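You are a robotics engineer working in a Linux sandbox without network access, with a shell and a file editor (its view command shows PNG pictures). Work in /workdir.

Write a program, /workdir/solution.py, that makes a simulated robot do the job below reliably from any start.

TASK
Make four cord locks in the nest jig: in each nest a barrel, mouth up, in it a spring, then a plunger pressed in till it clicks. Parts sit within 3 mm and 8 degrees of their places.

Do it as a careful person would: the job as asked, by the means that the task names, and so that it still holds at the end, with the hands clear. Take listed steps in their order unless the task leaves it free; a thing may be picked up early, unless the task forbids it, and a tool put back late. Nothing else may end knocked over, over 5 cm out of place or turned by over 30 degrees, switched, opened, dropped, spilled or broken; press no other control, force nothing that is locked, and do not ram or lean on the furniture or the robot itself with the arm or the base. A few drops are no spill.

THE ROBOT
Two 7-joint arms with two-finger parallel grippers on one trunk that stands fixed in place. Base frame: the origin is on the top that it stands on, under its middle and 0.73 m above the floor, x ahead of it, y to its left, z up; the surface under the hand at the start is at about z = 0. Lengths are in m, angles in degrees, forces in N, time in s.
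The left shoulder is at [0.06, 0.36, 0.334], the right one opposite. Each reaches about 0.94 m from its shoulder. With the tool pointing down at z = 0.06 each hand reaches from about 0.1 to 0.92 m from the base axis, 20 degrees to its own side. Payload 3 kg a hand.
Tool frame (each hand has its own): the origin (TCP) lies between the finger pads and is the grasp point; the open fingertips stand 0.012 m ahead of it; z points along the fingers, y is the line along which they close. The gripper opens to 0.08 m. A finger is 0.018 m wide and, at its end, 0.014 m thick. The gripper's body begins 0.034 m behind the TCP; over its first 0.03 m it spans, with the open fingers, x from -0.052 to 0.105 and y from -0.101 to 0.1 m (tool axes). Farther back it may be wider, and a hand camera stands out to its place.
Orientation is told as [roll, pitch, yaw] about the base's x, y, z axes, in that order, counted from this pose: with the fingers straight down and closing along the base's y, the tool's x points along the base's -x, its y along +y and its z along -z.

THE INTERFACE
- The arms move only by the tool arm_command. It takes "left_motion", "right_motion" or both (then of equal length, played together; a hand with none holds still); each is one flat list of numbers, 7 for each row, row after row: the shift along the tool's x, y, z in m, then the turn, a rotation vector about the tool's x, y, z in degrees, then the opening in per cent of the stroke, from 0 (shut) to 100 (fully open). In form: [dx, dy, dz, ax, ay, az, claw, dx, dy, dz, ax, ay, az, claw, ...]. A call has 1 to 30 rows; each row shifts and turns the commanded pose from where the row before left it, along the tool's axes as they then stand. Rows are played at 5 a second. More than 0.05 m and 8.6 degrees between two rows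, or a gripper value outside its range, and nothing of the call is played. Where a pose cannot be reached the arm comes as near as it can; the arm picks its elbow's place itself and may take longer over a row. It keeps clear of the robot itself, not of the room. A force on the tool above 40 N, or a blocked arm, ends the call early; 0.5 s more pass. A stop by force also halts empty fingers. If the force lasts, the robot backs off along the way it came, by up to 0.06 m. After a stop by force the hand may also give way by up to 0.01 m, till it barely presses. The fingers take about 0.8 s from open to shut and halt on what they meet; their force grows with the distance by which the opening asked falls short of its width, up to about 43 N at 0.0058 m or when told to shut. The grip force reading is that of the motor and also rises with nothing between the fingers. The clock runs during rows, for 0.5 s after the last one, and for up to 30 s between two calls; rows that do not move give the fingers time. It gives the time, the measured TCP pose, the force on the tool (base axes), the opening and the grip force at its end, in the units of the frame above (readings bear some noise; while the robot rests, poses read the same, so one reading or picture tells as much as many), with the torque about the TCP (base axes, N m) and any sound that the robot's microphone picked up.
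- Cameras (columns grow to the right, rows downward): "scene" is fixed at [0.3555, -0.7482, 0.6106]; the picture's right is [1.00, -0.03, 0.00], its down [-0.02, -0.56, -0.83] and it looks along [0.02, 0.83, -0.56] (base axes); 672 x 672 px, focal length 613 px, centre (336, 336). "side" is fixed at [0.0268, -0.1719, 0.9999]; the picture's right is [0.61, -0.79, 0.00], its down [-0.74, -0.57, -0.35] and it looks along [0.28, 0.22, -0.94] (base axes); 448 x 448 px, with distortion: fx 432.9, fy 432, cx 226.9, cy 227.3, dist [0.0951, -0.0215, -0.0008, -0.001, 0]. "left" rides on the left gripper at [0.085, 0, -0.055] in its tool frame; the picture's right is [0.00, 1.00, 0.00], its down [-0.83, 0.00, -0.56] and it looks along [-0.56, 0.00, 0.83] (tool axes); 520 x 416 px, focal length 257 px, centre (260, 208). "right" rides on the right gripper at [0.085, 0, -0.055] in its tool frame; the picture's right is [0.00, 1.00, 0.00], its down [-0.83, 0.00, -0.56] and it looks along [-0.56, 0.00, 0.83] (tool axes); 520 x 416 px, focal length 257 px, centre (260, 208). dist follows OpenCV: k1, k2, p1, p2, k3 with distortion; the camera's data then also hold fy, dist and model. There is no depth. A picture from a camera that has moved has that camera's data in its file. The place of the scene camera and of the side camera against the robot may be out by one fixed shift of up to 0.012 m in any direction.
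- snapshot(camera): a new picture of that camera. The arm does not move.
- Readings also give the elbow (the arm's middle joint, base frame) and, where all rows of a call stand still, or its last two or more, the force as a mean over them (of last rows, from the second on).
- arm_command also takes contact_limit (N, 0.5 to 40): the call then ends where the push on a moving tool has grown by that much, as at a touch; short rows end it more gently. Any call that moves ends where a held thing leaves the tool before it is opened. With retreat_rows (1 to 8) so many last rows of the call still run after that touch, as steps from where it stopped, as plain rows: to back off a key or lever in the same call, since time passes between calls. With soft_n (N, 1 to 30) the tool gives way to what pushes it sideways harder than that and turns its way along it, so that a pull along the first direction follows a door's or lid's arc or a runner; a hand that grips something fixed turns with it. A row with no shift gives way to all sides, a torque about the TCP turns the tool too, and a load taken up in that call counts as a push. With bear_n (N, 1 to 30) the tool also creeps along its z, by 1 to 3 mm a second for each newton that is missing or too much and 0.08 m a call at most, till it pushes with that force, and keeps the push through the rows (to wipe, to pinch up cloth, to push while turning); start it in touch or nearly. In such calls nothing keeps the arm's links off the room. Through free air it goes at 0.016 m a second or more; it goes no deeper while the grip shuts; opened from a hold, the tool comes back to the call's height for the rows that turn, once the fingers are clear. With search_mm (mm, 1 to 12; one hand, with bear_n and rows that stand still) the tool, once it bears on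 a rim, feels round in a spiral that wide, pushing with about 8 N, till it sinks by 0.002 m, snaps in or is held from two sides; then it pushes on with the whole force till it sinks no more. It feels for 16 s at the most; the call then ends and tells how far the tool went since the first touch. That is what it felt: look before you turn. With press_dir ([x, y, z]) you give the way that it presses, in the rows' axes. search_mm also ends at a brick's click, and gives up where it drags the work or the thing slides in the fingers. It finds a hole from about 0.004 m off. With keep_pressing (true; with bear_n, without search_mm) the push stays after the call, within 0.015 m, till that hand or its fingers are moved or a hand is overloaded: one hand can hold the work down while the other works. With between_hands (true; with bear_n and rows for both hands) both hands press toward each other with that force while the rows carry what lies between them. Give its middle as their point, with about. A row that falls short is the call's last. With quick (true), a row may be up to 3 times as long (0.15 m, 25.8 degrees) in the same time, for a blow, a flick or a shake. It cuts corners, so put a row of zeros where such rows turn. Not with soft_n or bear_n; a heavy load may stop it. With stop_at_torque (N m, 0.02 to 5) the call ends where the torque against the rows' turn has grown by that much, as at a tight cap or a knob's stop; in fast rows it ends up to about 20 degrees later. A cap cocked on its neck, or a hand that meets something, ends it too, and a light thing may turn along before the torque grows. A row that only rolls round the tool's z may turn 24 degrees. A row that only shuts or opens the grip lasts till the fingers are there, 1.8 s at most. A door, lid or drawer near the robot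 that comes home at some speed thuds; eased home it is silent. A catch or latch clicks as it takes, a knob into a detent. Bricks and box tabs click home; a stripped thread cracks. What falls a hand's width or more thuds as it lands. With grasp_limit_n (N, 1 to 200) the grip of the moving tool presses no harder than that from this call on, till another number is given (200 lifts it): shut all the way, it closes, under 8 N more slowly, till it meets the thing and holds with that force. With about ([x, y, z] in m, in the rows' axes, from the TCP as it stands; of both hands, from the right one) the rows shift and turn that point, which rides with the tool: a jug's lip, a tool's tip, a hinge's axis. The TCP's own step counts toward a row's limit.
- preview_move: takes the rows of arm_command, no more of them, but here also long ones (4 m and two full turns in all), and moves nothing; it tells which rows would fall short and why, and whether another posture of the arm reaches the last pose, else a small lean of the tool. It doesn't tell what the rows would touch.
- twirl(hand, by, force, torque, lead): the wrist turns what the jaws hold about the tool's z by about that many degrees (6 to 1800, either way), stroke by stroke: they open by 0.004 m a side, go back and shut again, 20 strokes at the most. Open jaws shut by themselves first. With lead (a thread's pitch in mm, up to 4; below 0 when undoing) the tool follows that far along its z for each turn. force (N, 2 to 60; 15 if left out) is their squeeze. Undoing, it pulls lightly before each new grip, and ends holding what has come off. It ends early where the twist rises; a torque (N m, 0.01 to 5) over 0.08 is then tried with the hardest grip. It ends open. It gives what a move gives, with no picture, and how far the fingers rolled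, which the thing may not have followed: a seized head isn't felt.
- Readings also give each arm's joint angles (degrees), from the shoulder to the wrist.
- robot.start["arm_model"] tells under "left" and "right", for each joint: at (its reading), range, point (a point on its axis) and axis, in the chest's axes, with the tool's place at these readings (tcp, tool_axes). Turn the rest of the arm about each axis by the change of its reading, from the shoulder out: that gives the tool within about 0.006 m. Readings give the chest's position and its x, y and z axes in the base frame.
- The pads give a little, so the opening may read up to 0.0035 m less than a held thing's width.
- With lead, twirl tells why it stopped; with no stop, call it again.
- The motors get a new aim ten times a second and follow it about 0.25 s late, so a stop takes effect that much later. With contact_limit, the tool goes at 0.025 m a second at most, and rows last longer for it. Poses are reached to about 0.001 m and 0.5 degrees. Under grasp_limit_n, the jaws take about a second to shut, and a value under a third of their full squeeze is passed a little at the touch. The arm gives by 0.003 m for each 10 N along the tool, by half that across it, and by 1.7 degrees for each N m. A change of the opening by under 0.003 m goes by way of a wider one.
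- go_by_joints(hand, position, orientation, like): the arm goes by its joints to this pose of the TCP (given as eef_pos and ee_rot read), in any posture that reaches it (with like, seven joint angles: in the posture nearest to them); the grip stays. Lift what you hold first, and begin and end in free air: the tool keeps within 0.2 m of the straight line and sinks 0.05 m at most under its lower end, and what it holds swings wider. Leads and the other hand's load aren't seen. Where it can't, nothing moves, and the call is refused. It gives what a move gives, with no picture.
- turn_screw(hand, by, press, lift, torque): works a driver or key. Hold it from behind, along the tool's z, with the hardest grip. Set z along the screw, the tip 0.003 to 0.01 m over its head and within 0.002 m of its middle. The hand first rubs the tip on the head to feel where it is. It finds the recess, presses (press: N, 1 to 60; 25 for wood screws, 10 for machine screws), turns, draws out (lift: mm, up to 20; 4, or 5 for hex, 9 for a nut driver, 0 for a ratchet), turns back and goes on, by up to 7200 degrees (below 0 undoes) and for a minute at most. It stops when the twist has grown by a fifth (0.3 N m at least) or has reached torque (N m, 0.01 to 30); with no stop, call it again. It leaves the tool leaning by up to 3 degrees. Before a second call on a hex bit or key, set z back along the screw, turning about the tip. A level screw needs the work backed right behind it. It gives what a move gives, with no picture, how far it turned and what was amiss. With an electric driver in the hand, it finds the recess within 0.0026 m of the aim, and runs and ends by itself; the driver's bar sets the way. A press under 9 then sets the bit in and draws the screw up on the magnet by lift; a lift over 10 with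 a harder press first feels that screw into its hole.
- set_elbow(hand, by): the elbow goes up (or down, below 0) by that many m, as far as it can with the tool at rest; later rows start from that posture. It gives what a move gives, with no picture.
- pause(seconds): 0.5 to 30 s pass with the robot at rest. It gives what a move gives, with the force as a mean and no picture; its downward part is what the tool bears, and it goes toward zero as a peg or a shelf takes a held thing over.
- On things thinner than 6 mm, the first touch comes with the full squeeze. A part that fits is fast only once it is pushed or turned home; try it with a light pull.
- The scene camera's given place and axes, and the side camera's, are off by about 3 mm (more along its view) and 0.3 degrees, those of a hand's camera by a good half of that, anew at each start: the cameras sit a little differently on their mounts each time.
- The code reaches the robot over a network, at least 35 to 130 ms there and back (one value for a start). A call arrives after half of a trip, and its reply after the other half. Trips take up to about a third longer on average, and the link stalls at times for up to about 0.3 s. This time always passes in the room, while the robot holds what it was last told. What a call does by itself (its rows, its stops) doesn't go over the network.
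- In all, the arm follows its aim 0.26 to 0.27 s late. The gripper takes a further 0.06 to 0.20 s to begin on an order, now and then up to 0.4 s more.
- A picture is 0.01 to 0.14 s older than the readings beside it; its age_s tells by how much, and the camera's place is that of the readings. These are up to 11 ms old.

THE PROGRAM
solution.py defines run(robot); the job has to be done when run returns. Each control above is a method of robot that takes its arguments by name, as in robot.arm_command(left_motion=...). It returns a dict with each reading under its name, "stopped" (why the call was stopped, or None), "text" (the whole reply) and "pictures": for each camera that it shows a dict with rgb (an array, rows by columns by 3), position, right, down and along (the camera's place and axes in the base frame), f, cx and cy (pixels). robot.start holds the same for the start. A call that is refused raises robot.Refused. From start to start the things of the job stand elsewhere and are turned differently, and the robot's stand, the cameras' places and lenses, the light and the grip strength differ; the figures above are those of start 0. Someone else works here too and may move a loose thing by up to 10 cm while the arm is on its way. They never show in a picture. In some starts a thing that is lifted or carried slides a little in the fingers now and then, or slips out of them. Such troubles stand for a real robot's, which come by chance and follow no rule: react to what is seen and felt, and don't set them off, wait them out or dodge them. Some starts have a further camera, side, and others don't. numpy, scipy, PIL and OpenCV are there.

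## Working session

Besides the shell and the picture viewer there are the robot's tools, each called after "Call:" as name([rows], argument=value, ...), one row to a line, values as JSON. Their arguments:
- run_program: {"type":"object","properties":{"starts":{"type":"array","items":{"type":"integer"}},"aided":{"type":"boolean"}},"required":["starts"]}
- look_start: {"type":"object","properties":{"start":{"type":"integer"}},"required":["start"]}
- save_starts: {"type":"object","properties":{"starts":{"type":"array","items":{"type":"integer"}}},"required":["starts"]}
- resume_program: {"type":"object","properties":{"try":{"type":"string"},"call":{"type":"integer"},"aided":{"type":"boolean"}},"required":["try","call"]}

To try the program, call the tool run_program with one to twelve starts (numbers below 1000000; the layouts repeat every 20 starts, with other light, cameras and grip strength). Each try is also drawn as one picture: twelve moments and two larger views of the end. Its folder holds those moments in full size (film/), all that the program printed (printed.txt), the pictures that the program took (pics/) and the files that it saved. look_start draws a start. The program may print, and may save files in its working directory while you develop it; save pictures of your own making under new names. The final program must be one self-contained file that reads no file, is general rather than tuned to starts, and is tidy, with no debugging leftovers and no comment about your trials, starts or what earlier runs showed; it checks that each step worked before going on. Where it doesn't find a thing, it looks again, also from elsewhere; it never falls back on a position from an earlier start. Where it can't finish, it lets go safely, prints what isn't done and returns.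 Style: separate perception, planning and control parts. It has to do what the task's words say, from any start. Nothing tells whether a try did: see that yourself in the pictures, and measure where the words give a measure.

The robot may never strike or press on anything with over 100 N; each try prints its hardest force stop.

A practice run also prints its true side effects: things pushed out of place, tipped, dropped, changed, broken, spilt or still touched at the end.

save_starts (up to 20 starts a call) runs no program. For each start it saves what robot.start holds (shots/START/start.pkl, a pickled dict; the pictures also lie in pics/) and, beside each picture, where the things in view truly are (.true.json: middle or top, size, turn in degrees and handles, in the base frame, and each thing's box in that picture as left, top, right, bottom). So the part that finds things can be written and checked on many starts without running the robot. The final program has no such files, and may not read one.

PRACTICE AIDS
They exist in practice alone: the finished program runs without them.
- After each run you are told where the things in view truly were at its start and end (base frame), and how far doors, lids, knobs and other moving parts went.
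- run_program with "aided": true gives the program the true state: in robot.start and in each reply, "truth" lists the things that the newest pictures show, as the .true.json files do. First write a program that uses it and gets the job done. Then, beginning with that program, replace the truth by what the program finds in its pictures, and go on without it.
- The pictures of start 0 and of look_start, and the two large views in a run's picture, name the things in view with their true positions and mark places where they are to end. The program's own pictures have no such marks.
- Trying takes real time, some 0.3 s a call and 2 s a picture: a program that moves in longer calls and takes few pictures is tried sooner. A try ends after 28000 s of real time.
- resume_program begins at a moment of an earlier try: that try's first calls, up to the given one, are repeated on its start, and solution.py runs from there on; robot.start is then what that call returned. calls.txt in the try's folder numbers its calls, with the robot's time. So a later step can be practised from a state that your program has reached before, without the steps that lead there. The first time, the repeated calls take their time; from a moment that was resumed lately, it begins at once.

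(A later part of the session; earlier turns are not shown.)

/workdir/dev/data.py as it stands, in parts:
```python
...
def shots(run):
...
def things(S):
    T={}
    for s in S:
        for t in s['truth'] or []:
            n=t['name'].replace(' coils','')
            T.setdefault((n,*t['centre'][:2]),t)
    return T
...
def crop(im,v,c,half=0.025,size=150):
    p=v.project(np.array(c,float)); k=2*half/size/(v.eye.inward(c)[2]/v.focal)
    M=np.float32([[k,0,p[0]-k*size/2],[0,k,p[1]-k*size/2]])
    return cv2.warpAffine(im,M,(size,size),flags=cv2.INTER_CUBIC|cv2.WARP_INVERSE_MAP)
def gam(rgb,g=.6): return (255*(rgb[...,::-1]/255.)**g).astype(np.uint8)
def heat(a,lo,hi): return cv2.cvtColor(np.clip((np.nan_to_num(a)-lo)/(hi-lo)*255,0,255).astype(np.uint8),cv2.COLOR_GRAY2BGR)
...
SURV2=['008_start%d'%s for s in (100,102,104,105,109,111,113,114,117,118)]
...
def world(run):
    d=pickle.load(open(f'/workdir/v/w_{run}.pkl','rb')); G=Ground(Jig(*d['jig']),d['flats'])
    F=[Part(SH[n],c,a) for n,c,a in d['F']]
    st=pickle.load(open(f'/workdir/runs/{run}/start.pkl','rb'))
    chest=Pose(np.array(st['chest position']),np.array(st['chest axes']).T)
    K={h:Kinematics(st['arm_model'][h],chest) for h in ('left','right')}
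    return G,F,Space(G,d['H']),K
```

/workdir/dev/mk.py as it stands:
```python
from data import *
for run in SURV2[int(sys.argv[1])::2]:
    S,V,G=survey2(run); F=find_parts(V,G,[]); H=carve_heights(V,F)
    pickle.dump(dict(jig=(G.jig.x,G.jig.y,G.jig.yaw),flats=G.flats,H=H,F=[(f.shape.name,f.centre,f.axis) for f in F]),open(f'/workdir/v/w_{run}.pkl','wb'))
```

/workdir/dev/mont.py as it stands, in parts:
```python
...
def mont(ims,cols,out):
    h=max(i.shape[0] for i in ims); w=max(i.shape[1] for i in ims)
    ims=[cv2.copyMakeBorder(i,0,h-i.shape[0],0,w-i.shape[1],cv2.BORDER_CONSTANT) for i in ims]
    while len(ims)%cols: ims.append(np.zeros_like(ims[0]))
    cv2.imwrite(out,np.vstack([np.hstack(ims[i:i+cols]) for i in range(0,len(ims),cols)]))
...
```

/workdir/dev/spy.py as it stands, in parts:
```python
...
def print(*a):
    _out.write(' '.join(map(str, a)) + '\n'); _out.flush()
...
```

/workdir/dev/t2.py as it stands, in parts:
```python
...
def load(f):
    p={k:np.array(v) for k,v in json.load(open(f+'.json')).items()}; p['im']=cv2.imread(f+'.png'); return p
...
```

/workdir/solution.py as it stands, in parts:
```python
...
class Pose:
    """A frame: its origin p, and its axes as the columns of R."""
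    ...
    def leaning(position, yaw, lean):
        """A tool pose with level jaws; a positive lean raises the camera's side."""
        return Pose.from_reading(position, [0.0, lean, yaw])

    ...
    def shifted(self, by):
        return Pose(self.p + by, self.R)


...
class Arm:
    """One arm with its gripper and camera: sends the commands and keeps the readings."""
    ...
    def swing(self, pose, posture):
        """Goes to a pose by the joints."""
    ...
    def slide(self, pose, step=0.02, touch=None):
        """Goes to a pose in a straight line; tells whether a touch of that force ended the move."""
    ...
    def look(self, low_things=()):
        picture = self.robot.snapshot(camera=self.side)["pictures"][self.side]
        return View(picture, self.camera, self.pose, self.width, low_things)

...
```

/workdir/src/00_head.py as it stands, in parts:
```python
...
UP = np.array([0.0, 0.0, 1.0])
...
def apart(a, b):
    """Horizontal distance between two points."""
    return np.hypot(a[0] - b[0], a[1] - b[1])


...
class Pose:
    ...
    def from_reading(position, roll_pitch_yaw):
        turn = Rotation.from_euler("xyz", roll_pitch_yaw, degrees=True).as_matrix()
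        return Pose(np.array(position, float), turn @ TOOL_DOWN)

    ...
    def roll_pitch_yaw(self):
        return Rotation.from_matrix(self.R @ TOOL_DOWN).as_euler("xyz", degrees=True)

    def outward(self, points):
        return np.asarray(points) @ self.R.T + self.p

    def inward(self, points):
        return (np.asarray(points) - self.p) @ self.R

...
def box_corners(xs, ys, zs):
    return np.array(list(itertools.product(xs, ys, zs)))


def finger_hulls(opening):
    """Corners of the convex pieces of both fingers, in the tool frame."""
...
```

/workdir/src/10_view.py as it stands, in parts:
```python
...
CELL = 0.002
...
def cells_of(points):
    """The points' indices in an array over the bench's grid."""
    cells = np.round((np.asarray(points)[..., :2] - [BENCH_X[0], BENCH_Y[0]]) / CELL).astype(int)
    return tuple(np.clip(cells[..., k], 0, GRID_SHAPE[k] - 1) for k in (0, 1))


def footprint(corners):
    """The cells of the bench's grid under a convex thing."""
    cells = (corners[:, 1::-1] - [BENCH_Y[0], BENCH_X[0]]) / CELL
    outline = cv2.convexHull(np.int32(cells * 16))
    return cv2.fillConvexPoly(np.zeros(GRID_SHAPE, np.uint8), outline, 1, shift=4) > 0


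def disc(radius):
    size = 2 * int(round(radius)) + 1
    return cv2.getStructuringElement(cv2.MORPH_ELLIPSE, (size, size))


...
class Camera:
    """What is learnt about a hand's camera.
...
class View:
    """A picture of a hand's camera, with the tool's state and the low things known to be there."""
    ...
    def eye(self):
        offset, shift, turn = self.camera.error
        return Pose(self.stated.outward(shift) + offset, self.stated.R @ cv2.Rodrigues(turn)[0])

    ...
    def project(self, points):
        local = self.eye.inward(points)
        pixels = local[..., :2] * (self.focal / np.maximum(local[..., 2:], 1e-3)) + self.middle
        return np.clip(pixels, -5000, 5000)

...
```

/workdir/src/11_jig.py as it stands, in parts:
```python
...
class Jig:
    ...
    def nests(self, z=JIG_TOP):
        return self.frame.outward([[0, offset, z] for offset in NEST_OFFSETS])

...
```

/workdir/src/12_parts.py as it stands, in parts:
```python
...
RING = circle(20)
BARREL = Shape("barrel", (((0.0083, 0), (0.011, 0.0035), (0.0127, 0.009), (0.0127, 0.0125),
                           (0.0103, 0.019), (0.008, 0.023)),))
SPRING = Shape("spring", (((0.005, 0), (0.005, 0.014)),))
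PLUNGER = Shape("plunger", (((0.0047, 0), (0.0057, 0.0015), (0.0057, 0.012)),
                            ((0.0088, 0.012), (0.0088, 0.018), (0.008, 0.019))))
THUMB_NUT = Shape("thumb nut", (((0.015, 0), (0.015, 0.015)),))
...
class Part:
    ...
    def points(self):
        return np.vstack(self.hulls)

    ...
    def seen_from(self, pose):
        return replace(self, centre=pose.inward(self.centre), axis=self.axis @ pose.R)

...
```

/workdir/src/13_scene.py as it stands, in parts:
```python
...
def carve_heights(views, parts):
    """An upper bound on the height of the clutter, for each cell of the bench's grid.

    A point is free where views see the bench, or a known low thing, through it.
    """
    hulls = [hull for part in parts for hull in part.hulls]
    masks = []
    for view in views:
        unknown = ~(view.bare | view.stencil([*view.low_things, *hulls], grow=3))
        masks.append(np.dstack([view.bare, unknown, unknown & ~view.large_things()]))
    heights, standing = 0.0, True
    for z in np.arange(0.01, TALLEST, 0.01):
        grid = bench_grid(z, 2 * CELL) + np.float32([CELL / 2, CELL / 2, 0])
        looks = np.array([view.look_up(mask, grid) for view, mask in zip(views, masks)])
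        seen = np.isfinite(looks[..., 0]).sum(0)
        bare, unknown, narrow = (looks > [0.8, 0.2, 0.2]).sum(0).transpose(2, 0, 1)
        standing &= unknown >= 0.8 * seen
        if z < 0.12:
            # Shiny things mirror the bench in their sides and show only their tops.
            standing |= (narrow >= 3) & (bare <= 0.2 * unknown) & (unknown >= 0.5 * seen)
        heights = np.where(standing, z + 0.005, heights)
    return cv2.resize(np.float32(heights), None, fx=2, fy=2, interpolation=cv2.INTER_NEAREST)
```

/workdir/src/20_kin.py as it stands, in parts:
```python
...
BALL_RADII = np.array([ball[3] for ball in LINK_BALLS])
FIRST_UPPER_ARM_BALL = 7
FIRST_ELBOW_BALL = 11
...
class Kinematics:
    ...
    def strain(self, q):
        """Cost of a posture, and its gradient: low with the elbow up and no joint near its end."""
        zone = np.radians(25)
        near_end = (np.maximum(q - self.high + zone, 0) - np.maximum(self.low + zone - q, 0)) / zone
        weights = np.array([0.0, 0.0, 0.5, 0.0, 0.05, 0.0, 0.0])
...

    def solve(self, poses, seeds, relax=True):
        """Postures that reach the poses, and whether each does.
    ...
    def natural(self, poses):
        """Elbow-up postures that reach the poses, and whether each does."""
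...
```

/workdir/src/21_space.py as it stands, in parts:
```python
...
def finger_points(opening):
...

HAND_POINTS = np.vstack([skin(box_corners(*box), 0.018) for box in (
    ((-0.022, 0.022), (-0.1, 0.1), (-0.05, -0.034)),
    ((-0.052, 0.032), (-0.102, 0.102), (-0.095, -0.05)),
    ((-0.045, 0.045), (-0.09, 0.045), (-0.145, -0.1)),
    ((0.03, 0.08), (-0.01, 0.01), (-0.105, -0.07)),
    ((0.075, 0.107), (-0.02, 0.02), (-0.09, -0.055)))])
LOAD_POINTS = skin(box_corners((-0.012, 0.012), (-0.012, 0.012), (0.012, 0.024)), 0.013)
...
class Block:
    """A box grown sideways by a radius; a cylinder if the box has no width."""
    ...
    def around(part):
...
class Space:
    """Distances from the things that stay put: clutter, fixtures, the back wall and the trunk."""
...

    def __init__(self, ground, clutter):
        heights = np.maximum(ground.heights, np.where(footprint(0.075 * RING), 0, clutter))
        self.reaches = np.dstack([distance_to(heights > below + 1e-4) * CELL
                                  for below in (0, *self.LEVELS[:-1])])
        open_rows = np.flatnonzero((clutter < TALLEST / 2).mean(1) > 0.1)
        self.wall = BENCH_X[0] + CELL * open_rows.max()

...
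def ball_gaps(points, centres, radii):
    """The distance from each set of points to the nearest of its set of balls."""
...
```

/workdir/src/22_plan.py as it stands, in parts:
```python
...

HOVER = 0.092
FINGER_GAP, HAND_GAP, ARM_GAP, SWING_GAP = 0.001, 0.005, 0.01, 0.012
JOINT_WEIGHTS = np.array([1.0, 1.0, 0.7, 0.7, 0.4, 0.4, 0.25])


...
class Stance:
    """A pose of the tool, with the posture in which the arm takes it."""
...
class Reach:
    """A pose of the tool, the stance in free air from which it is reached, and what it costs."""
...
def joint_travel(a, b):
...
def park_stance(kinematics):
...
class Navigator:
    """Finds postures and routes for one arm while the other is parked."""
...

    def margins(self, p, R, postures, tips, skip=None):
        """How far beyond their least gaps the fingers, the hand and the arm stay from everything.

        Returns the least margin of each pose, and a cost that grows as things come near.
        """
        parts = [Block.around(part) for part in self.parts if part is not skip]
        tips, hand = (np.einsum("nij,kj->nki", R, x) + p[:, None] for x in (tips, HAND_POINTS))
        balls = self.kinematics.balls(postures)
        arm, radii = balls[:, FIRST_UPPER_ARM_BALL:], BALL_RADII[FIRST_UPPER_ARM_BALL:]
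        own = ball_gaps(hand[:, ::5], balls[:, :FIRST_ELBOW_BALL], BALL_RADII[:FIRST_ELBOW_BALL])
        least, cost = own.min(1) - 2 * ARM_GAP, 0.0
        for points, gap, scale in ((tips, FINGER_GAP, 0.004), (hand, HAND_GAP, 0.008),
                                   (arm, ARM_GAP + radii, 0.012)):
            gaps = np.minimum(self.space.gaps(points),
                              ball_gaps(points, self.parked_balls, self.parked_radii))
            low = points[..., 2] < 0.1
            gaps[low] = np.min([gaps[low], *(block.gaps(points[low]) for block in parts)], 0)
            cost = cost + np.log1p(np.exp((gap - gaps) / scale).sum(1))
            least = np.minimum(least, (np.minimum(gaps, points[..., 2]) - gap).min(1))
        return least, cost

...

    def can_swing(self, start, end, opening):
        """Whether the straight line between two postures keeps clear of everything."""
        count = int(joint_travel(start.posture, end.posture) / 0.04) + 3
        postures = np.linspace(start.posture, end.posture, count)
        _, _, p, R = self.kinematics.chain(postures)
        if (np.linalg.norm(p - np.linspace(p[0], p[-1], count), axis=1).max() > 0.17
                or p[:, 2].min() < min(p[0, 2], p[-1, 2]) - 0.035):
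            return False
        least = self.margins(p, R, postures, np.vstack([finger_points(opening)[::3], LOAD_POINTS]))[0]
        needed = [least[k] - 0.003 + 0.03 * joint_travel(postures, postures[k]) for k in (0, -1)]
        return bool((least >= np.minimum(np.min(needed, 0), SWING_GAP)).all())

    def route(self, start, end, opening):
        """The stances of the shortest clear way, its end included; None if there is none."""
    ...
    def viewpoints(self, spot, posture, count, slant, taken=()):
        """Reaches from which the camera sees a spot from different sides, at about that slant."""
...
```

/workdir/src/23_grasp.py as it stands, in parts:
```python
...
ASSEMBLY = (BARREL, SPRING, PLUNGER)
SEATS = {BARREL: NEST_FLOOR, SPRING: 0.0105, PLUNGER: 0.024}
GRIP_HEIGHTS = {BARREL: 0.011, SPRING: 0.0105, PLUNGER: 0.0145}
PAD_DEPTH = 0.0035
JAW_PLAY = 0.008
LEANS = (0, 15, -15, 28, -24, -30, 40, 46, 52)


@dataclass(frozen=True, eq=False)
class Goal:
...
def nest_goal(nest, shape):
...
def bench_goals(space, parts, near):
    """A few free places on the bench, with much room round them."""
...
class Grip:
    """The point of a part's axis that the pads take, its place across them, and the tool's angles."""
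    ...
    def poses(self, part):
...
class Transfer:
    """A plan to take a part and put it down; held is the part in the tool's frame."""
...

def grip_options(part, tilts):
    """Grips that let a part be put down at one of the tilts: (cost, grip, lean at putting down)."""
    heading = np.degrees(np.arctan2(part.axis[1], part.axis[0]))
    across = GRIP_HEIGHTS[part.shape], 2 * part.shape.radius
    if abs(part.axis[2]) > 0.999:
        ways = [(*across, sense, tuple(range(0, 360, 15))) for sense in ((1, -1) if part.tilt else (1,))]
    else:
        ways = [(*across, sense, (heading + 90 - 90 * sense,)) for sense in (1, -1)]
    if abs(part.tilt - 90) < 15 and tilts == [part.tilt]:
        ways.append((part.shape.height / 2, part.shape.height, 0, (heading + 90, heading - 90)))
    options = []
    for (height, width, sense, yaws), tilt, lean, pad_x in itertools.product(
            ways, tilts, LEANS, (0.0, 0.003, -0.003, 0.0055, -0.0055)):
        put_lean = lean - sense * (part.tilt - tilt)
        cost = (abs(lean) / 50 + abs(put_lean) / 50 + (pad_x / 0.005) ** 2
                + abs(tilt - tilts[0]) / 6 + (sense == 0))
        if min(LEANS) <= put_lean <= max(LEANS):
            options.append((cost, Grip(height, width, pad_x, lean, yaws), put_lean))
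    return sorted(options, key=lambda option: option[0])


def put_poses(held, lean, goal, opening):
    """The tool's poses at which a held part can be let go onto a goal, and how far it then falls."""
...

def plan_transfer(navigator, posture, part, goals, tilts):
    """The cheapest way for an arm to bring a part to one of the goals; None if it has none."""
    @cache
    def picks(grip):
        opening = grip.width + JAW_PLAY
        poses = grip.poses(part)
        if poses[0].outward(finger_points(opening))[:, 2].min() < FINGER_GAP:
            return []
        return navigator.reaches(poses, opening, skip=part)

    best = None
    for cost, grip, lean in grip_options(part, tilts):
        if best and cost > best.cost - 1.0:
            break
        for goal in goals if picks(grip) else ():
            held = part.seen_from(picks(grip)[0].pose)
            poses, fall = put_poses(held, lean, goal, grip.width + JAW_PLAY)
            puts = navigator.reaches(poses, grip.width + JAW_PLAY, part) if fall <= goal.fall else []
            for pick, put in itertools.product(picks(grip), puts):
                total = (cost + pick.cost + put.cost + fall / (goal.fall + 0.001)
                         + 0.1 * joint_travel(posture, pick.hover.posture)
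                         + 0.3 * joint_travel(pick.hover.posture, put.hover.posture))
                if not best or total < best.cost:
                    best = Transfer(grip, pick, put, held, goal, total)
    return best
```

```bash
cd /workdir && cat > dev/t20.py <<'E'
from data import *
ims=[]
for run,c in (('008_start102',(.556,-.16)),('008_start118',(.4325,-.3756)),('008_start118',(.085,-.006))):
    G,F,sp,K=world(run); d=pickle.load(open(f'/workdir/v/w_{run}.pkl','rb')); H=d['H']
    f=min(F,key=lambda f:apart(f.centre,c)); print(run,f.shape.name,f.centre)
    for t in things(shots(run)).values():
        if apart(t['centre'],c)<.4 and ('leaflet' in t['name'] or 'sleeve' in t['name'] or 'sheet' in t['name'] or 'card' in t['name']): print('   ',{k:v for k,v in t.items() if k!='box'})
    im=cv2.applyColorMap(heat(np.sqrt(np.maximum(H,G.heights)),0,.55),cv2.COLORMAP_TURBO)
    for p in F: im[footprint(p.points)]=255
    i,j=cells_of(f.centre); im=cv2.getRectSubPix(im,(150,150),(float(j),float(i))); ims.append(cv2.resize(im,None,fx=3,fy=3,interpolation=0))
    res=[]
    for h,o in (('left','right'),('right','left')):
        N=Navigator(K[h],K[o],sp,F)
        for lean in (-32,-28,-24,-20,-16,-12,-8,-4,0,4,8,15,22,28,34,40,46,52,56):
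            for px in (0,.0055,-.0055):
                g=Grip(GRIP_HEIGHTS[f.shape],2*f.shape.radius,px,lean,tuple(range(0,360,5))); P=g.poses(f)
                q,ok=K[h].natural(P); m,_=N.margins(np.array([a.p for a in P]),np.array([a.R for a in P]),q,finger_points(g.width+.008),f)
                m[~ok]=-1; k=m.argmax(); res.append((round(m[k]*1e3,1),h,lean,px,g.yaws[k]))
    res.sort(reverse=True); print([tuple(map(str,r)) for r in res[:8]])
mont(ims,3,'v/a.png')
E
python dev/t20.py
```

```text
008_start102 plunger [ 0.5552 -0.163   0.0095]
    {'name': 'palm press leaflet', 'centre': [0.554, -0.49, 0.133], 'size': [0.42, 0.193, 0.265], 'yaw': -90.0, 'tilt': 0, 'foot_top_z': [0.0, 0.265]}
    {'name': 'spacer sleeve', 'centre': [0.375, -0.35, 0.038], 'size': [0.022, 0.022, 0.075], 'yaw': 90.0, 'tilt': 0, 'foot_top_z': [0.0, 0.075]}
    {'name': 'spacer sleeve', 'centre': [0.375, -0.29, 0.038], 'size': [0.022, 0.022, 0.075], 'yaw': 90.0, 'tilt': 0, 'foot_top_z': [0.0, 0.075]}
    {'name': 'set of cord locks leaflet', 'centre': [0.547, 0.102, 0.133], 'size': [0.42, 0.193, 0.265], 'yaw': -89.0, 'tilt': 0, 'foot_top_z': [0.0, 0.265]}
[('-5.0', 'right', '56', '0', '165'), ('-5.0', 'right', '56', '-0.0055', '165'), ('-5.0', 'right', '52', '0.0055', '165'), ('-5.0', 'right', '52', '0', '165'), ('-5.0', 'right', '52', '-0.0055', '165'), ('-5.0', 'right', '46', '0.0055', '165'), ('-5.0', 'right', '46', '0', '165'), ('-5.0', 'right', '46', '-0.0055', '165')]
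008_start118 spring [ 0.4325 -0.3756  0.007 ]
    {'name': 'palm press leaflet', 'centre': [0.554, -0.59, 0.133], 'size': [0.42, 0.193, 0.265], 'yaw': -90.0, 'tilt': 0, 'foot_top_z': [0.0, 0.265]}
    {'name': 'spacer sleeve', 'centre': [0.375, -0.45, 0.038], 'size': [0.022, 0.022, 0.075], 'yaw': 90.0, 'tilt': 0, 'foot_top_z': [0.0, 0.075]}
    {'name': 'spacer sleeve', 'centre': [0.375, -0.39, 0.038], 'size': [0.022, 0.022, 0.075], 'yaw': 90.0, 'tilt': 0, 'foot_top_z': [0.0, 0.075]}
    {'name': 'set of cord locks leaflet', 'centre': [0.581, -0.101, 0.133], 'size': [0.42, 0.193, 0.265], 'yaw': -97.0, 'tilt': 0, 'foot_top_z': [0.0, 0.265]}
[('-5.0', 'right', '56', '0', '90'), ('-5.0', 'right', '56', '-0.0055', '90'), ('-5.0', 'right', '52', '0.0055', '90'), ('-5.0', 'right', '52', '0', '90'), ('-5.0', 'right', '52', '-0.0055', '85'), ('-5.0', 'right', '46', '0.0055', '85'), ('-5.0', 'right', '46', '0', '85'), ('-5.0', 'right', '46', '-0.0055', '85')]
008_start118 barrel [ 0.0849 -0.0056  0.0115]
[('-0.2', 'right', '-28', '-0.0055', '180'), ('-0.2', 'left', '-28', '-0.0055', '180'), ('-0.7', 'right', '-32', '-0.0055', '200'), ('-0.7', 'left', '-32', '-0.0055', '200'), ('-2.6', 'right', '-32', '0', '180'), ('-2.6', 'left', '-32', '0', '180'), ('-2.8', 'right', '-28', '0', '180'), ('-2.8', 'left', '-28', '0', '180')]
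```

View /workdir/v/a.png

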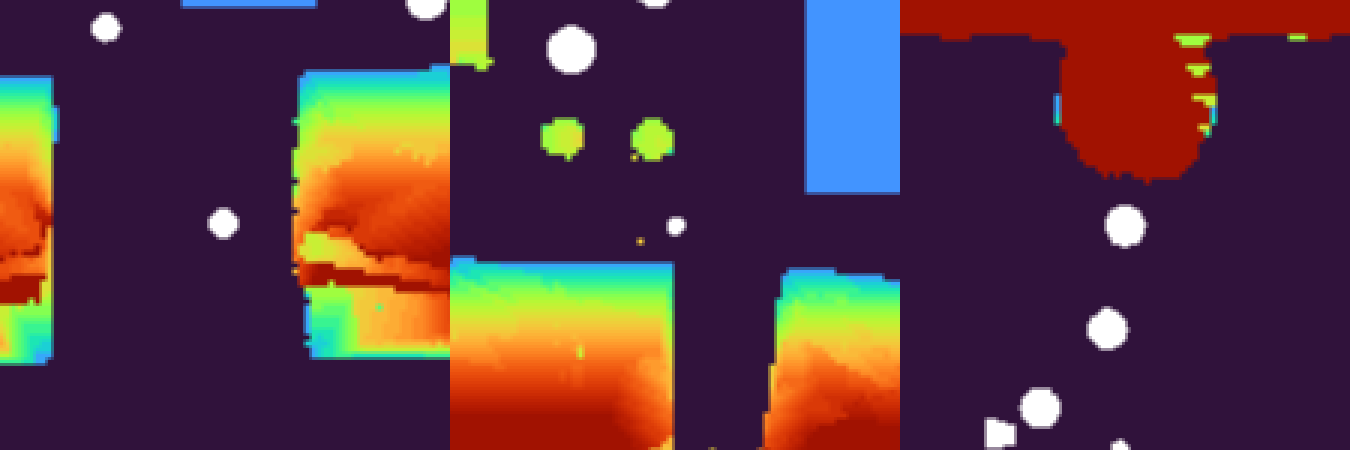

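```bash
cd /workdir && cat > dev/t21.py <<'E'
from data import *
import cProfile,pstats
G,F,sp,K=world('008_start105'); N=Navigator(K['left'],K['right'],sp,F); P=park_stance(K['left']); f=F[0]
cProfile.run("plan_transfer(N,P.posture,f,[nest_goal(G.jig.nests()[3],f.shape)],[0])",'v/prof')
pstats.Stats('v/prof').sort_stats('tottime').print_stats(10)
E
OMP_NUM_THREADS=1 python dev/t21.py | tail -18 | cut -c1-150
```

```text
Traceback (most recent call last):
  File "/workdir/dev/t21.py", line 4, in <module>
    cProfile.run("plan_transfer(N,P.posture,f,[nest_goal(G.jig.nests()[3],f.shape)],[0])",'v/prof')
    ~~~~~~~~~~~~^^^^^^^^^^^^^^^^^^^^^^^^^^^^^^^^^^^^^^^^^^^^^^^^^^^^^^^^^^^^^^^^^^^^^^^^^^^^^^^^^^^
  File "<string>", line 1, in <module>
  File "<string>", line 1117, in nest_goal
KeyError: Shape(name='thumb nut', pieces=(((0.015, 0), (0.015, 0.015)),))
```

```bash
cd /workdir && sed -i 's/f=F\[0\]/f=[f for f in F if f.shape is BARREL][0]/' dev/t21.py; OMP_NUM_THREADS=1 python dev/t21.py | tail -20 | cut -c1-150
```

```text
Tue Dec 22 16:29:55 2026    v/prof

         2989289 function calls (2989265 primitive calls) in 5.727 seconds

   Ordered by: internal time
   List reduced from 217 to 10 due to restriction <10>

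   ncalls  tottime  percall  cumtime  percall filename:lineno(function)
    11373    0.780    0.000    1.095    0.000 <string>:892(gaps)
     6237    0.676    0.000    1.088    0.000 <string>:781(link_frames)
    53927    0.512    0.000    0.512    0.000 {method 'reduce' of 'numpy.ufunc' objects}
      892    0.507    0.001    0.745    0.001 <string>:921(ball_gaps)
      669    0.388    0.001    1.019    0.002 <string>:914(gaps)
      194    0.344    0.002    2.404    0.012 <string>:814(solve)
     9366    0.304    0.000    1.035    0.000 <string>:998(<genexpr>)
    56356    0.286    0.000    0.286    0.000 {built-in method numpy._core._multiarray_umath.c_einsum}
    11396    0.223    0.000    0.225    0.000 <string>:62(inward)
     5917    0.100    0.000    0.117    0.000 <string>:806(strain)
```

```bash
cd /workdir && python - <<'E'
p='src/13_scene.py'; s=open(p).read()
s=s.replace('''        heights = np.where(standing, z + 0.005, heights)
    return cv2.resize(np.float32(heights), None, fx=2, fy=2, interpolation=cv2.INTER_NEAREST)
''','''        heights = np.where(standing, z + 0.005, heights)
    # Lone spikes are noise; notches in a tall thing are places where one sees under an overhang.
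    heights = ndimage.grey_opening(np.float32(heights), 2)
    bridged = ndimage.grey_closing(heights, (15, 3))
    return np.where(bridged > 0.12, bridged, heights).repeat(2, 0).repeat(2, 1)
''')
open(p,'w').write(s)

p='src/21_space.py'; s=open(p).read()
s=s.replace('''    def __init__(self, ground, clutter):
        heights = np.maximum(ground.heights, np.where(footprint(0.075 * RING), 0, clutter))
''','''    def __init__(self, ground, clutter, trim=0.0):
        """The clutter's outline errs outward; in tight places, trim takes that much off it."""
        trimmed = cv2.erode(clutter, disc(trim / CELL))
        heights = np.maximum(ground.heights, np.where(footprint(0.075 * RING), 0, trimmed))
''')
open(p,'w').write(s)

p='src/22_plan.py'; s=open(p).read()
a=s.index('    def margins(self'); b=s.index('    def can_swing')
s=s[:a]+'''    def margins(self, points, gap, scale, skip):
        """How far beyond a gap each set of points stays from everything, and a cost of nearness."""
        gaps, low = self.space.gaps(points), points[..., 2] < 0.08
        gaps[~low] = np.minimum(gaps[~low], ball_gaps(points[~low], self.parked_balls, self.parked_radii))
        parts = [Block.around(part).gaps(points[low]) for part in self.parts if part is not skip]
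        gaps[low] = np.min([gaps[low], *parts], 0)
        nearness = np.log1p(np.exp((gap - gaps) / scale).sum(1))
        return (np.minimum(gaps, points[..., 2]) - gap).min(1), 0.3 * nearness

    def hand_margins(self, p, R, tips, skip=None):
        tips, hand = (points @ R.transpose(0, 2, 1) + p[:, None] for points in (tips, HAND_POINTS))
        least, cost = zip(self.margins(tips, FINGER_GAP, 0.004, skip),
                          self.margins(hand, HAND_GAP, 0.008, skip))
        return np.minimum(*least), sum(cost)

    def arm_margins(self, p, R, postures):
        balls, hand = self.kinematics.balls(postures), HAND_POINTS[::5] @ R.transpose(0, 2, 1) + p[:, None]
        own = ball_gaps(hand, balls[:, :FIRST_ELBOW_BALL], BALL_RADII[:FIRST_ELBOW_BALL]).min(1)
        least, cost = self.margins(balls[:, FIRST_UPPER_ARM_BALL:],
                                   BALL_RADII[FIRST_UPPER_ARM_BALL:] + ARM_GAP, 0.012, None)
        return np.minimum(least, own - 2 * ARM_GAP), cost

    def reaches(self, poses, opening, skip=None):
        """Those of the poses that the tool can slide to, each from its nearest hover in free air."""
        tips = finger_points(opening)
        p, R = np.reshape([a.p for a in poses], (-1, 3)), np.reshape([a.R for a in poses], (-1, 3, 3))
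        least, cost = self.hand_margins(p, R, tips, skip)
        p, R, cost = p[least >= 0], R[least >= 0], cost[least >= 0]
        if not len(p):
            return []
        poses = list(map(Pose, p, R))
        down, wanting = self.kinematics.natural(poses)
        least, nearness = self.arm_margins(p, R, down)
        wanting &= least >= 0
        cost += nearness + self.kinematics.strain(down)[0]
        found = []
        for height, back in HOVERS:
            if not wanting.any():
                break
            ways = np.maximum(height - p[:, 2:], 0) * UP - back * R[:, :, 2] * [1, 1, 0]
            hovers = list(map(Pose, p + ways, R))
            up, good = self.kinematics.solve(hovers, down, relax=False)
            good &= wanting
            for share in np.linspace(1, 0, int(height / 0.025), endpoint=False):
                at = (p + share * ways)[good], R[good]
                least = np.minimum(self.hand_margins(*at, tips, skip)[0],
                                   self.arm_margins(*at, (down + share * (up - down))[good])[0])
                good[good] = least >= (0.006 if share == 1 else 0)
            found += [Reach(poses[i], Stance(hovers[i], up[i]), cost[i] + 3 * (height - HOVER + back))
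                      for i in np.flatnonzero(good)]
            wanting &= ~good
        return found

'''+s[b:]
s=s.replace('''        least = self.margins(p, R, postures, np.vstack([finger_points(opening)[::3], LOAD_POINTS]))[0]
''','''        tips = np.vstack([finger_points(opening)[::3], LOAD_POINTS])
        least = np.minimum(self.hand_margins(p, R, tips)[0], self.arm_margins(p, R, postures)[0])
''')
s=s.replace('''HOVER = 0.092
''','''HOVER = 0.092
# Where a slide toward a pose may begin: the height, and how far back along a leaning tool.
HOVERS = ((HOVER, 0.0), (HOVER, 0.07), (HOVER, 0.14), (0.17, 0.0), (0.32, 0.0))
''')
s=s.replace("0.001, 0.005, 0.01, 0.012","0.001, 0.005, 0.008, 0.012")
open(p,'w').write(s)

p='src/23_grasp.py'; s=open(p).read()
s=s.replace("GRIP_HEIGHTS = {BARREL: 0.011, SPRING: 0.0105, PLUNGER: 0.0145}","GRIP_HEIGHTS = {BARREL: 0.011, SPRING: 0.0105, PLUNGER: 0.014}")
s=s.replace('''LEANS = (0, 15, -15, 28, -24, -30, 40, 46, 52)
''','''LEANS = (0, 15, -15, 28, -24, -30, 40, 46, 52)
FINE_LEANS = (*LEANS, 3, -3, 6, -6, 10, -10, 21, -20, 34, -27)
PAD_PLACES = (0.0, 0.003, -0.003, 0.0055, -0.0055, 0.007, -0.007)
''')
s=s.replace('def grip_options(part, tilts):','def grip_options(part, tilts, fine):')
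s=s.replace('''    across = GRIP_HEIGHTS[part.shape], 2 * part.shape.radius
    if abs(part.axis[2]) > 0.999:
        ways = [(*across, sense, tuple(range(0, 360, 15))) for sense in ((1, -1) if part.tilt else (1,))]
''','''    across = GRIP_HEIGHTS[part.shape] - 0.001 * (part.tilt > 135), 2 * part.shape.radius
    if abs(part.axis[2]) > 0.999:
        yaws = tuple(range(0, 360, 5 if fine else 15))
        ways = [(*across, sense, yaws) for sense in ((1, -1) if part.tilt else (1,))]
''')
s=s.replace('''            ways, tilts, LEANS, (0.0, 0.003, -0.003, 0.0055, -0.0055)):''','''            ways, tilts, FINE_LEANS if fine else LEANS, PAD_PLACES):''')
s=s.replace('def plan_transfer(navigator, posture, part, goals, tilts):','def plan_transfer(navigator, posture, part, goals, tilts, fine=False):')
a=s.index('    best = None\n')
s=s[:a]+'''    def cheapest(cost, grip, lean, goal):
        held = part.seen_from(picks(grip)[0].pose)
        poses, fall = put_poses(held, lean, goal, grip.width + JAW_PLAY)
        puts = navigator.reaches(poses, grip.width + JAW_PLAY, part) if fall <= goal.fall else []
        cost += fall / (goal.fall + 0.001)
        return min((Transfer(grip, pick, put, held, goal, cost + pick.cost + put.cost
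                             + 0.1 * joint_travel(posture, pick.hover.posture)
                             + 0.3 * joint_travel(pick.hover.posture, put.hover.posture))
                    for pick in picks(grip) for put in puts), key=lambda plan: plan.cost, default=None)

    plans = (cheapest(*option, goal) for option in grip_options(part, tilts, fine)
             if picks(option[1]) for goal in goals)
    return min(itertools.islice(filter(None, plans), 12 if fine else 5),
               key=lambda plan: plan.cost, default=None)
'''
open(p,'w').write(s)
E
export OMP_NUM_THREADS=1; (python dev/mk.py 0 & python dev/mk.py 1; wait)
cat > dev/t19.py <<'E'
from data import *
for run in SURV2[int(sys.argv[1])::2]:
    G,F,sp,K=world(run); print(run,'wall',sp.wall); H=pickle.load(open(f'/workdir/v/w_{run}.pkl','rb'))['H']
    for f in F:
        if f.shape is THUMB_NUT or abs(f.centre[1])>.44: continue
        t=time.time(); rest=[g for g in F if g is f or g.shape is THUMB_NUT or ASSEMBLY.index(g.shape)>ASSEMBLY.index(f.shape)]
        for trim in (0,.004,.008):
          out=[]; sp2=Space(G,H,trim) if trim else sp
          for h,o in (('left','right'),('right','left')):
            N=Navigator(K[h],K[o],sp2,rest); P=park_stance(K[h])
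            if f.tilt<5: T=plan_transfer(N,P.posture,f,[nest_goal(G.jig.nests()[3],f.shape)],[0],trim>0)
            else: T=plan_transfer(N,P.posture,f,bench_goals(sp,rest,f.centre),[0,5,9,13] if f.tilt<110 else [98,105,112],trim>0)
            if not T: continue
            r1=N.route(P,T.pick.hover,.04); r2=N.route(T.pick.hover,T.put.hover,.03); vp=N.viewpoints(f.centre,P.posture,2,34)
            out.append((T.cost,'%s c%.1f l%d/%d x%.0f h%.2f r%s,%s v%d'%(h[0],T.cost,T.grip.lean,round(T.put.pose.roll_pitch_yaw()[1]),T.grip.pad_x*1e3,T.pick.hover.pose.p[2],r1 and len(r1),r2 and len(r2),len(vp))+(' %s'%T.goal.spot if f.tilt else '')))
          if out: break
        if not out or trim or f.tilt or 'None' in str(out) or min(out)[0]>3.3: print('  ',f.shape.name[0],f.centre[:2].round(2),round(f.tilt),trim,' | '.join(o[1] for o in out),'%.1fs'%(time.time()-t))
E
(python dev/t19.py 0 > v/o0.txt 2>&1 & python dev/t19.py 1 > v/o1.txt 2>&1; wait); cat v/o1.txt v/o0.txt
```

```text
008_start102 wall 0.732
   p [ 0.56 -0.16] 0 0.008 r c2.4 l-3/-3 x-3 h0.17 r2,3 v2 19.3s
008_start105 wall 0.736
   p [0.23 0.1 ] 180 0 l c4.8 l52/-30 x-6 h0.09 r1,2 v2 [0.428 0.4   0.   ] | r c5.4 l46/-29 x-6 h0.09 r2,3 v2 [0.428 0.4   0.   ] 1.7s
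008_start111 wall 0.732
008_start114 wall 0.692
   p [ 0.06 -0.07] 0 0 l c3.7 l-30/-30 x6 h0.09 r2,1 v2 | r c4.6 l-30/-30 x6 h0.09 rNone,None v1 5.7s
   p [ 0.42 -0.23] 180 0.008 l c7.3 l40/-28 x-6 h0.09 r3,4 v2 [0.44 0.26 0.  ] | r c8.4 l40/-28 x-6 h0.09 r2,3 v2 [0.44 0.26 0.  ] 5.6s
   s [0.09 0.05] 0 0 l c4.0 l-24/-24 x0 h0.09 r2,1 v2 | r c3.9 l-30/-30 x3 h0.09 r2,1 v1 3.0s
008_start118 wall 0.732
   b [ 0.08 -0.01] 0 0.008  22.4s
   p [ 0.22 -0.09] 90 0 l c4.4 l-30/51 x0 h0.09 r2,3 v2 [0.486 0.254 0.   ] | r c5.5 l-30/51 x0 h0.09 r2,2 v2 [ 0.142 -0.178  0.   ] 1.5s
   s [ 0.43 -0.38] 0 0.008 r c2.9 l-3/-3 x0 h0.09 r1,2 v2 18.4s
008_start100 wall 0.732
008_start104 wall 0.692
   b [0.06 0.13] 0 0 l c6.0 l40/40 x-3 h0.09 r1,1 v1 | r c4.6 l28/28 x-3 h0.09 r2,1 v1 4.6s
   b [0.09 0.05] 0 0 l c5.9 l-30/-30 x6 h0.09 r2,None v2 | r c5.8 l-30/-30 x6 h0.09 r2,1 v2 4.1s
   b [0.43 0.13] 0 0 l c3.8 l-15/-15 x0 h0.09 r1,3 v2 | r c4.5 l-24/-24 x0 h0.09 r3,2 v2 3.0s
008_start109 wall 0.692
   b [0.15 0.05] 0 0 l c3.5 l-15/-15 x0 h0.09 r1,1 v2 | r c3.3 l-15/-15 x0 h0.09 r2,1 v2 1.9s
   b [0.07 0.16] 0 0 l c5.8 l40/40 x-3 h0.09 r1,2 v1 | r c4.3 l-24/-24 x0 h0.09 r2,1 v2 4.2s
   s [0.07 0.04] 0 0.008  19.8s
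008_start113 wall 0.732
   b [0.23 0.3 ] 0 0 l c5.6 l40/40 x-3 h0.09 r1,1 v2 | r c3.4 l15/15 x0 h0.09 r3,1 v2 4.2s
   b [0.18 0.27] 0 0 l c6.4 l46/46 x-3 h0.09 r1,1 v2 | r c3.8 l-15/-15 x0 h0.09 r2,1 v2 3.2s
   s [ 0.05 -0.12] 0 0 l c3.9 l40/40 x-3 h0.09 r2,1 v2 | r c5.2 l46/46 x-3 h0.09 r1,1 v1 4.0s
008_start117 wall 0.732
   b [ 0.07 -0.07] 0 0 l c4.4 l-24/-24 x0 h0.09 r2,1 v2 | r c5.4 l40/40 x-3 h0.09 r2,None v2 3.8s
   p [ 0.49 -0.32] 0 0.004 r c1.9 l-10/-10 x0 h0.09 r3,4 v2 10.4s
   s [ 0.33 -0.43] 0 0 l c4.6 l28/28 x-3 h0.09 r2,1 v2 | r c5.5 l28/28 x-3 h0.09 rNone,None v2 3.9s
```

```bash
cd /workdir && cat > dev/exp2.py <<'E'

def run(robot):
    A={h:Arm(robot,h) for h in ('left','right')}
    def to(h,p,y,l):
        P=Pose.leaning(p,y,l); q,ok=A[h].kinematics.natural([P]); A[h].swing(P,q[0])
    for h,s in (('left',1),('right',-1)):
        A[h].slide(A[h].aim.shifted([0,0,max(0,.33-A[h].aim.p[2])]))
        A[h].slide(Pose.leaning([.42,s*.52,.36],0,0),step=.045)
    for h,o,s in (('left','right',1),('right','left',-1)):
        to(o,[.40,-s*.2,.42],0,0)
        to(h,[.40,s*.12,.42],-s*90,-50)
        for yaw in (0,90*s,180,-90*s):
            to(o,[.40,-s*.05,.36],yaw,0); A[h].look()
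        to(o,[.40,-s*.05,.46],90*s,-60); A[h].look()
        to(o,[.40,-s*.3,.42],0,0); to(h,[.40,s*.3,.42],0,0)
E
cat src/*.py dev/exp2.py dev/spy.py > solution.py
```

```text
(no output)
```

Call:
run_program(starts=[118,109], aided=true)

```text
start 118: the program ran to its end; ended at 72 s after 32 calls; force stops 0; side effects: none; picture: runs/009_start118/film.png
truly, at the start (base frame, m): big ball barrel middle [0.153, -0.018, 0.012], turned -4.0 degrees; short steel spring middle [0.234, -0.009, 0.003], turned 112.0 degrees; big ball barrel middle [0.085, -0.006, 0.012], turned 57.0 degrees; big ball barrel middle [0.399, -0.011, 0.012], turned 124.0 degrees; short steel spring middle [0.441, 0.101, 0.003], turned -102.0 degrees; big ball barrel middle [0.206, -0.062, 0.012], turned -142.0 degrees; short steel spring middle [0.433, -0.375, 0.003], turned -14.0 degrees; big plunger middle [0.223, -0.089, 0.009], turned 167.0 degrees; big plunger middle [0.417, -0.175, 0.01], turned 74.0 degrees; big plunger middle [0.384, -0.069, 0.01], turned -151.0 degrees; big plunger middle [0.204, -0.347, 0.01], turned 141.0 degrees; palm press leaflet middle [0.554, -0.59, 0.133], turned -90.0 degrees; set of cord locks leaflet middle [0.581, -0.101, 0.133], turned -97.0 degrees; spacer sleeve middle [0.375, -0.45, 0.038], turned 90.0 degrees; spacer sleeve middle [0.375, -0.39, 0.038], turned 90.0 degrees; short steel spring coils middle [0.433, -0.375, 0.01], slid to 0.0 (shut 0.0, open 0.007)
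truly, at the end (base frame, m): big ball barrel middle [0.153, -0.018, 0.012], turned -4.0 degrees; big ball barrel middle [0.085, -0.006, 0.012], turned 57.0 degrees; big ball barrel middle [0.399, -0.011, 0.012], turned 124.0 degrees; short steel spring middle [0.441, 0.101, 0.003], turned -102.0 degrees; big ball barrel middle [0.206, -0.062, 0.012], turned -142.0 degrees; big plunger middle [0.223, -0.089, 0.009], turned 167.0 degrees; big plunger middle [0.417, -0.175, 0.01], turned 74.0 degrees; big plunger middle [0.384, -0.069, 0.01], turned -151.0 degrees; big plunger middle [0.204, -0.347, 0.01], turned 141.0 degrees; spacer sleeve middle [0.375, -0.39, 0.038], turned 90.0 degrees; spacer sleeve middle [0.375, -0.45, 0.038], turned 90.0 degrees; spring and plunger holder middle [0.33, -0.245, 0.006], turned -90.0 degrees; set of cord locks leaflet middle [0.581, -0.101, 0.133], turned -97.0 degrees; black thumb nut middle [0.27, -0.39, 0.008], turned 90.0 degrees; black thumb nut middle [0.315, -0.445, 0.008], turned 90.0 degrees
truly, parts that move: short steel spring coils slides from 0 (shut) to 7 (open) mm: 0 at the start, 0 to 0 on the way, 0 at the end

start 109: the program ran to its end; ended at 72 s after 32 calls; force stops 0; side effects: none; picture: runs/009_start109/film.png
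truly, at the start (base frame, m): big ball barrel middle [0.073, 0.16, 0.012], turned 63.0 degrees; big ball barrel middle [0.364, 0.054, 0.012], turned -106.0 degrees; big ball barrel middle [0.309, 0.305, 0.012], turned 31.0 degrees; big ball barrel middle [0.152, 0.044, 0.012], turned -71.0 degrees; short steel spring middle [0.373, -0.102, 0.003], turned -147.0 degrees; big plunger middle [0.323, -0.009, 0.01], turned 29.0 degrees; big plunger middle [0.185, -0.037, 0.01], turned -58.0 degrees; big plunger middle [0.113, -0.124, 0.01], turned 40.0 degrees; big plunger middle [0.268, -0.295, 0.01], turned -96.0 degrees; set of cord locks leaflet middle [0.533, -0.011, 0.133], turned -88.0 degrees; short steel spring coils middle [0.373, -0.102, 0.01], slid to 0.0 (shut 0.0, open 0.007); spring and plunger holder middle [0.28, -0.195, 0.006], turned -90.0 degrees; short steel spring coils middle [0.194, 0.032, 0.01], slid to 0.0 (shut 0.0, open 0.007); spacer sleeve middle [0.325, -0.34, 0.038], turned 90.0 degrees; red barrel tray middle [0.265, 0.195, 0.006], turned -90.0 degrees; short steel spring coils middle [0.139, -0.005, 0.01], slid to 0.0 (shut 0.0, open 0.007)
truly, at the end (base frame, m): big ball barrel middle [0.073, 0.16, 0.012], turned 63.0 degrees; big ball barrel middle [0.364, 0.054, 0.012], turned -106.0 degrees; big ball barrel middle [0.309, 0.305, 0.012], turned 31.0 degrees; big ball barrel middle [0.152, 0.044, 0.012], turned -71.0 degrees; short steel spring middle [0.373, -0.102, 0.003], turned -147.0 degrees; big plunger middle [0.323, -0.009, 0.01], turned 29.0 degrees; big plunger middle [0.185, -0.037, 0.01], turned -58.0 degrees; big plunger middle [0.113, -0.124, 0.01], turned 40.0 degrees; big plunger middle [0.268, -0.295, 0.01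], turned -96.0 degrees; spacer sleeve middle [0.325, -0.34, 0.038], turned 90.0 degrees; spacer sleeve middle [0.325, -0.4, 0.038], turned 90.0 degrees; palm press leaflet middle [0.504, -0.54, 0.133], turned -90.0 degrees; black thumb nut middle [0.265, -0.395, 0.008], turned 90.0 degrees; spring and plunger holder middle [0.28, -0.195, 0.006], turned -90.0 degrees; black thumb nut middle [0.22, -0.34, 0.008], turned 90.0 degrees
truly, parts that move: short steel spring coils slides from 0 (shut) to 7 (open) mm: 0 at the start, 0 to 0 on the way, 0 at the end
```

```bash
cd /workdir && cat > dev/t22.py <<'E'
from data import *
BOX=(((-0.022, 0.022), (-0.1, 0.1), (-0.05, -0.034)),((-0.052, 0.032), (-0.102, 0.102), (-0.095, -0.05)),((-0.045, 0.045), (-0.09, 0.045), (-0.145, -0.1)),((0.075, 0.107), (-0.02, 0.02), (-0.09, -0.055)))
S=shots(sys.argv[1]); ims=[]
for i in map(int,sys.argv[2].split(',')):
    s=S[i]; v=View(s['pic'],Camera(),s['tool'],s['width']); o='left' if s['side']=='right' else 'right'
    T=Pose.from_reading(s['last'][o+'_eef_pos'],s['last'][o+'_ee_rot']); c=T.outward([0.02,0,-.07]); half=.14; size=500
    im=gam(crop(v.picture['rgb'],v,c,half,size),.8).copy(); p=v.project(c); k=2*half/size/(v.eye.inward(c)[2]/v.focal)
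    for b in BOX:
        q=((v.project(T.outward(box_corners(*b)))-p)/k+size/2).astype(int)
        for a in range(8):
            for d in (1,2,4):
                if not a&d: cv2.line(im,tuple(map(int,q[a])),tuple(map(int,q[a|d])),(0,200,0),1)
    ims.append(im)
mont(ims,3,'v/a.png')
E
python dev/t22.py 009_start118 0,1,2,3,4,8
```

```text
(no output)
```

View /workdir/v/a.png

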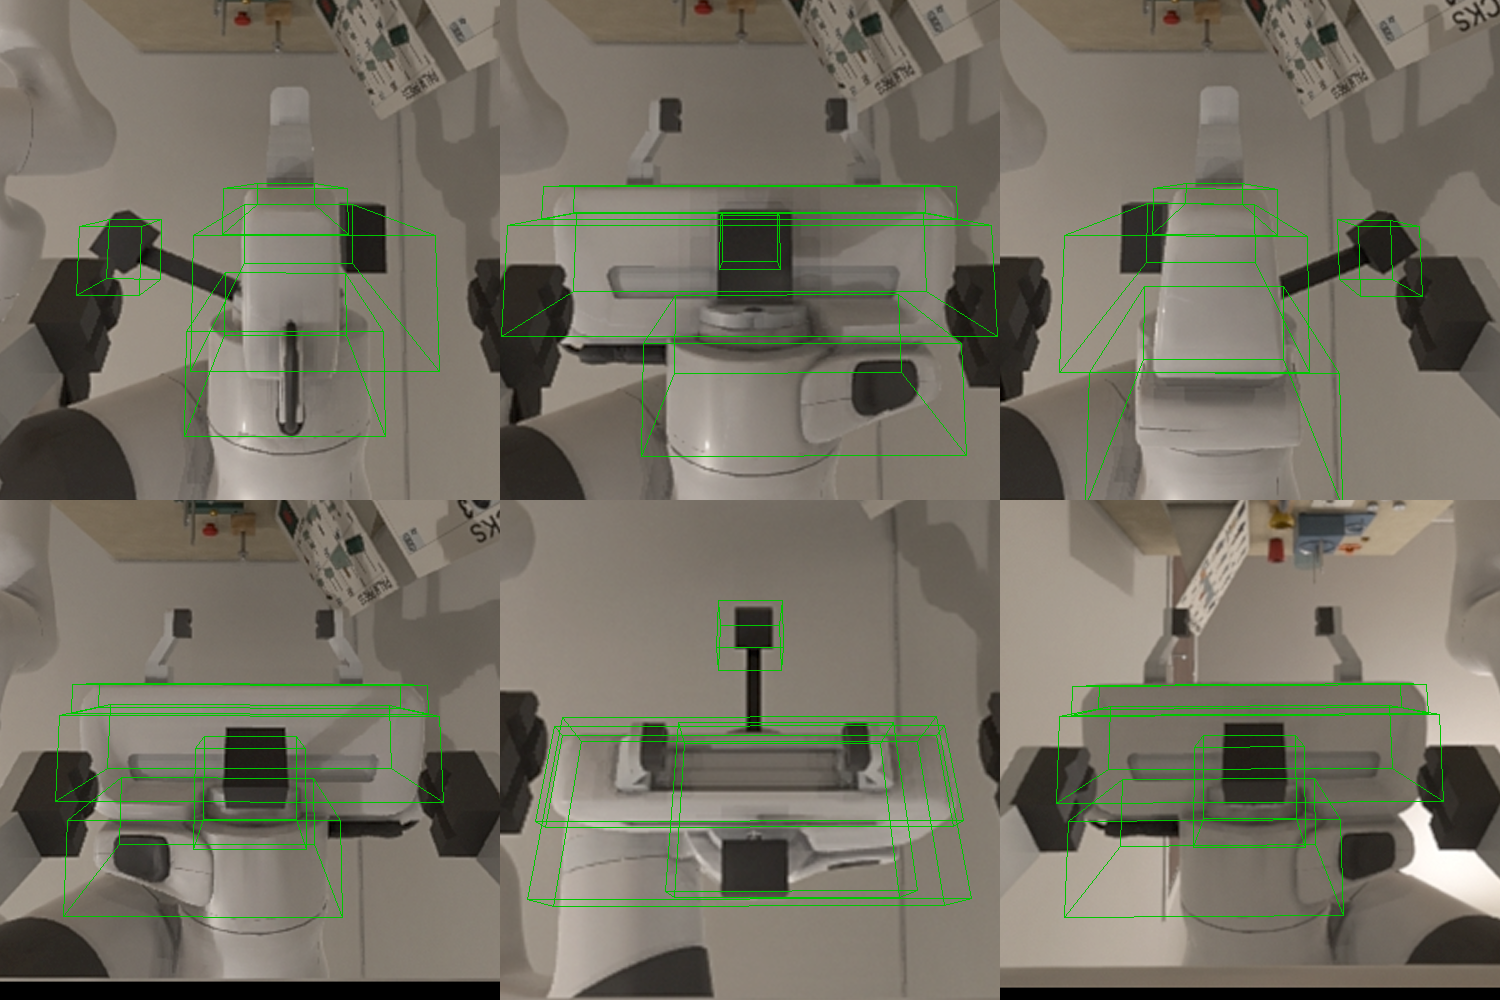

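```bash
cd /workdir && cat > dev/t22.py <<'E'
from data import *
cam=Pose(HAND_CAMERA,Rotation.from_euler('y',-34,degrees=True).as_matrix())
BOX=[box_corners(*b) for b in (((-0.021, 0.021), (-0.102, 0.102), (-0.1, -0.035)),((-0.032,0.032),(-.05,.05),(-.1,-.06)),((-0.052, -0.02), (-0.018, 0.018), (-0.088, -0.048)),((-0.045, 0.045), (-0.045, 0.045), (-0.145, -0.105)),((-0.03, 0.03), (-0.09, 0.09), (-0.145, -0.1)))]+[cam.outward(box_corners((-.013,.013),(-.013,.013),(-.026,0)))]
S=shots(sys.argv[1]); ims=[]
for i in map(int,sys.argv[2].split(',')):
    s=S[i]; v=View(s['pic'],Camera(),s['tool'],s['width']); o='left' if s['side']=='right' else 'right'
    T=Pose.from_reading(s['last'][o+'_eef_pos'],s['last'][o+'_ee_rot']); c=T.outward([0.025,0,-.06]); half=.1; size=500
    im=gam(crop(v.picture['rgb'],v,c,half,size),.8).copy(); p=v.project(c); k=2*half/size/(v.eye.inward(c)[2]/v.focal)
    for b in BOX+finger_hulls(.08):
        q=((v.project(T.outward(b))-p)/k+size/2).astype(int)
        for a in range(8):
            for d in (1,2,4):
                if not a&d: cv2.line(im,tuple(map(int,q[a])),tuple(map(int,q[a|d])),(0,200,0),1)
    ims.append(im)
mont(ims,3,'v/a.png')
E
python dev/t22.py 009_start118 0,1,2,3,4,5
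```

```text
(no output)
```

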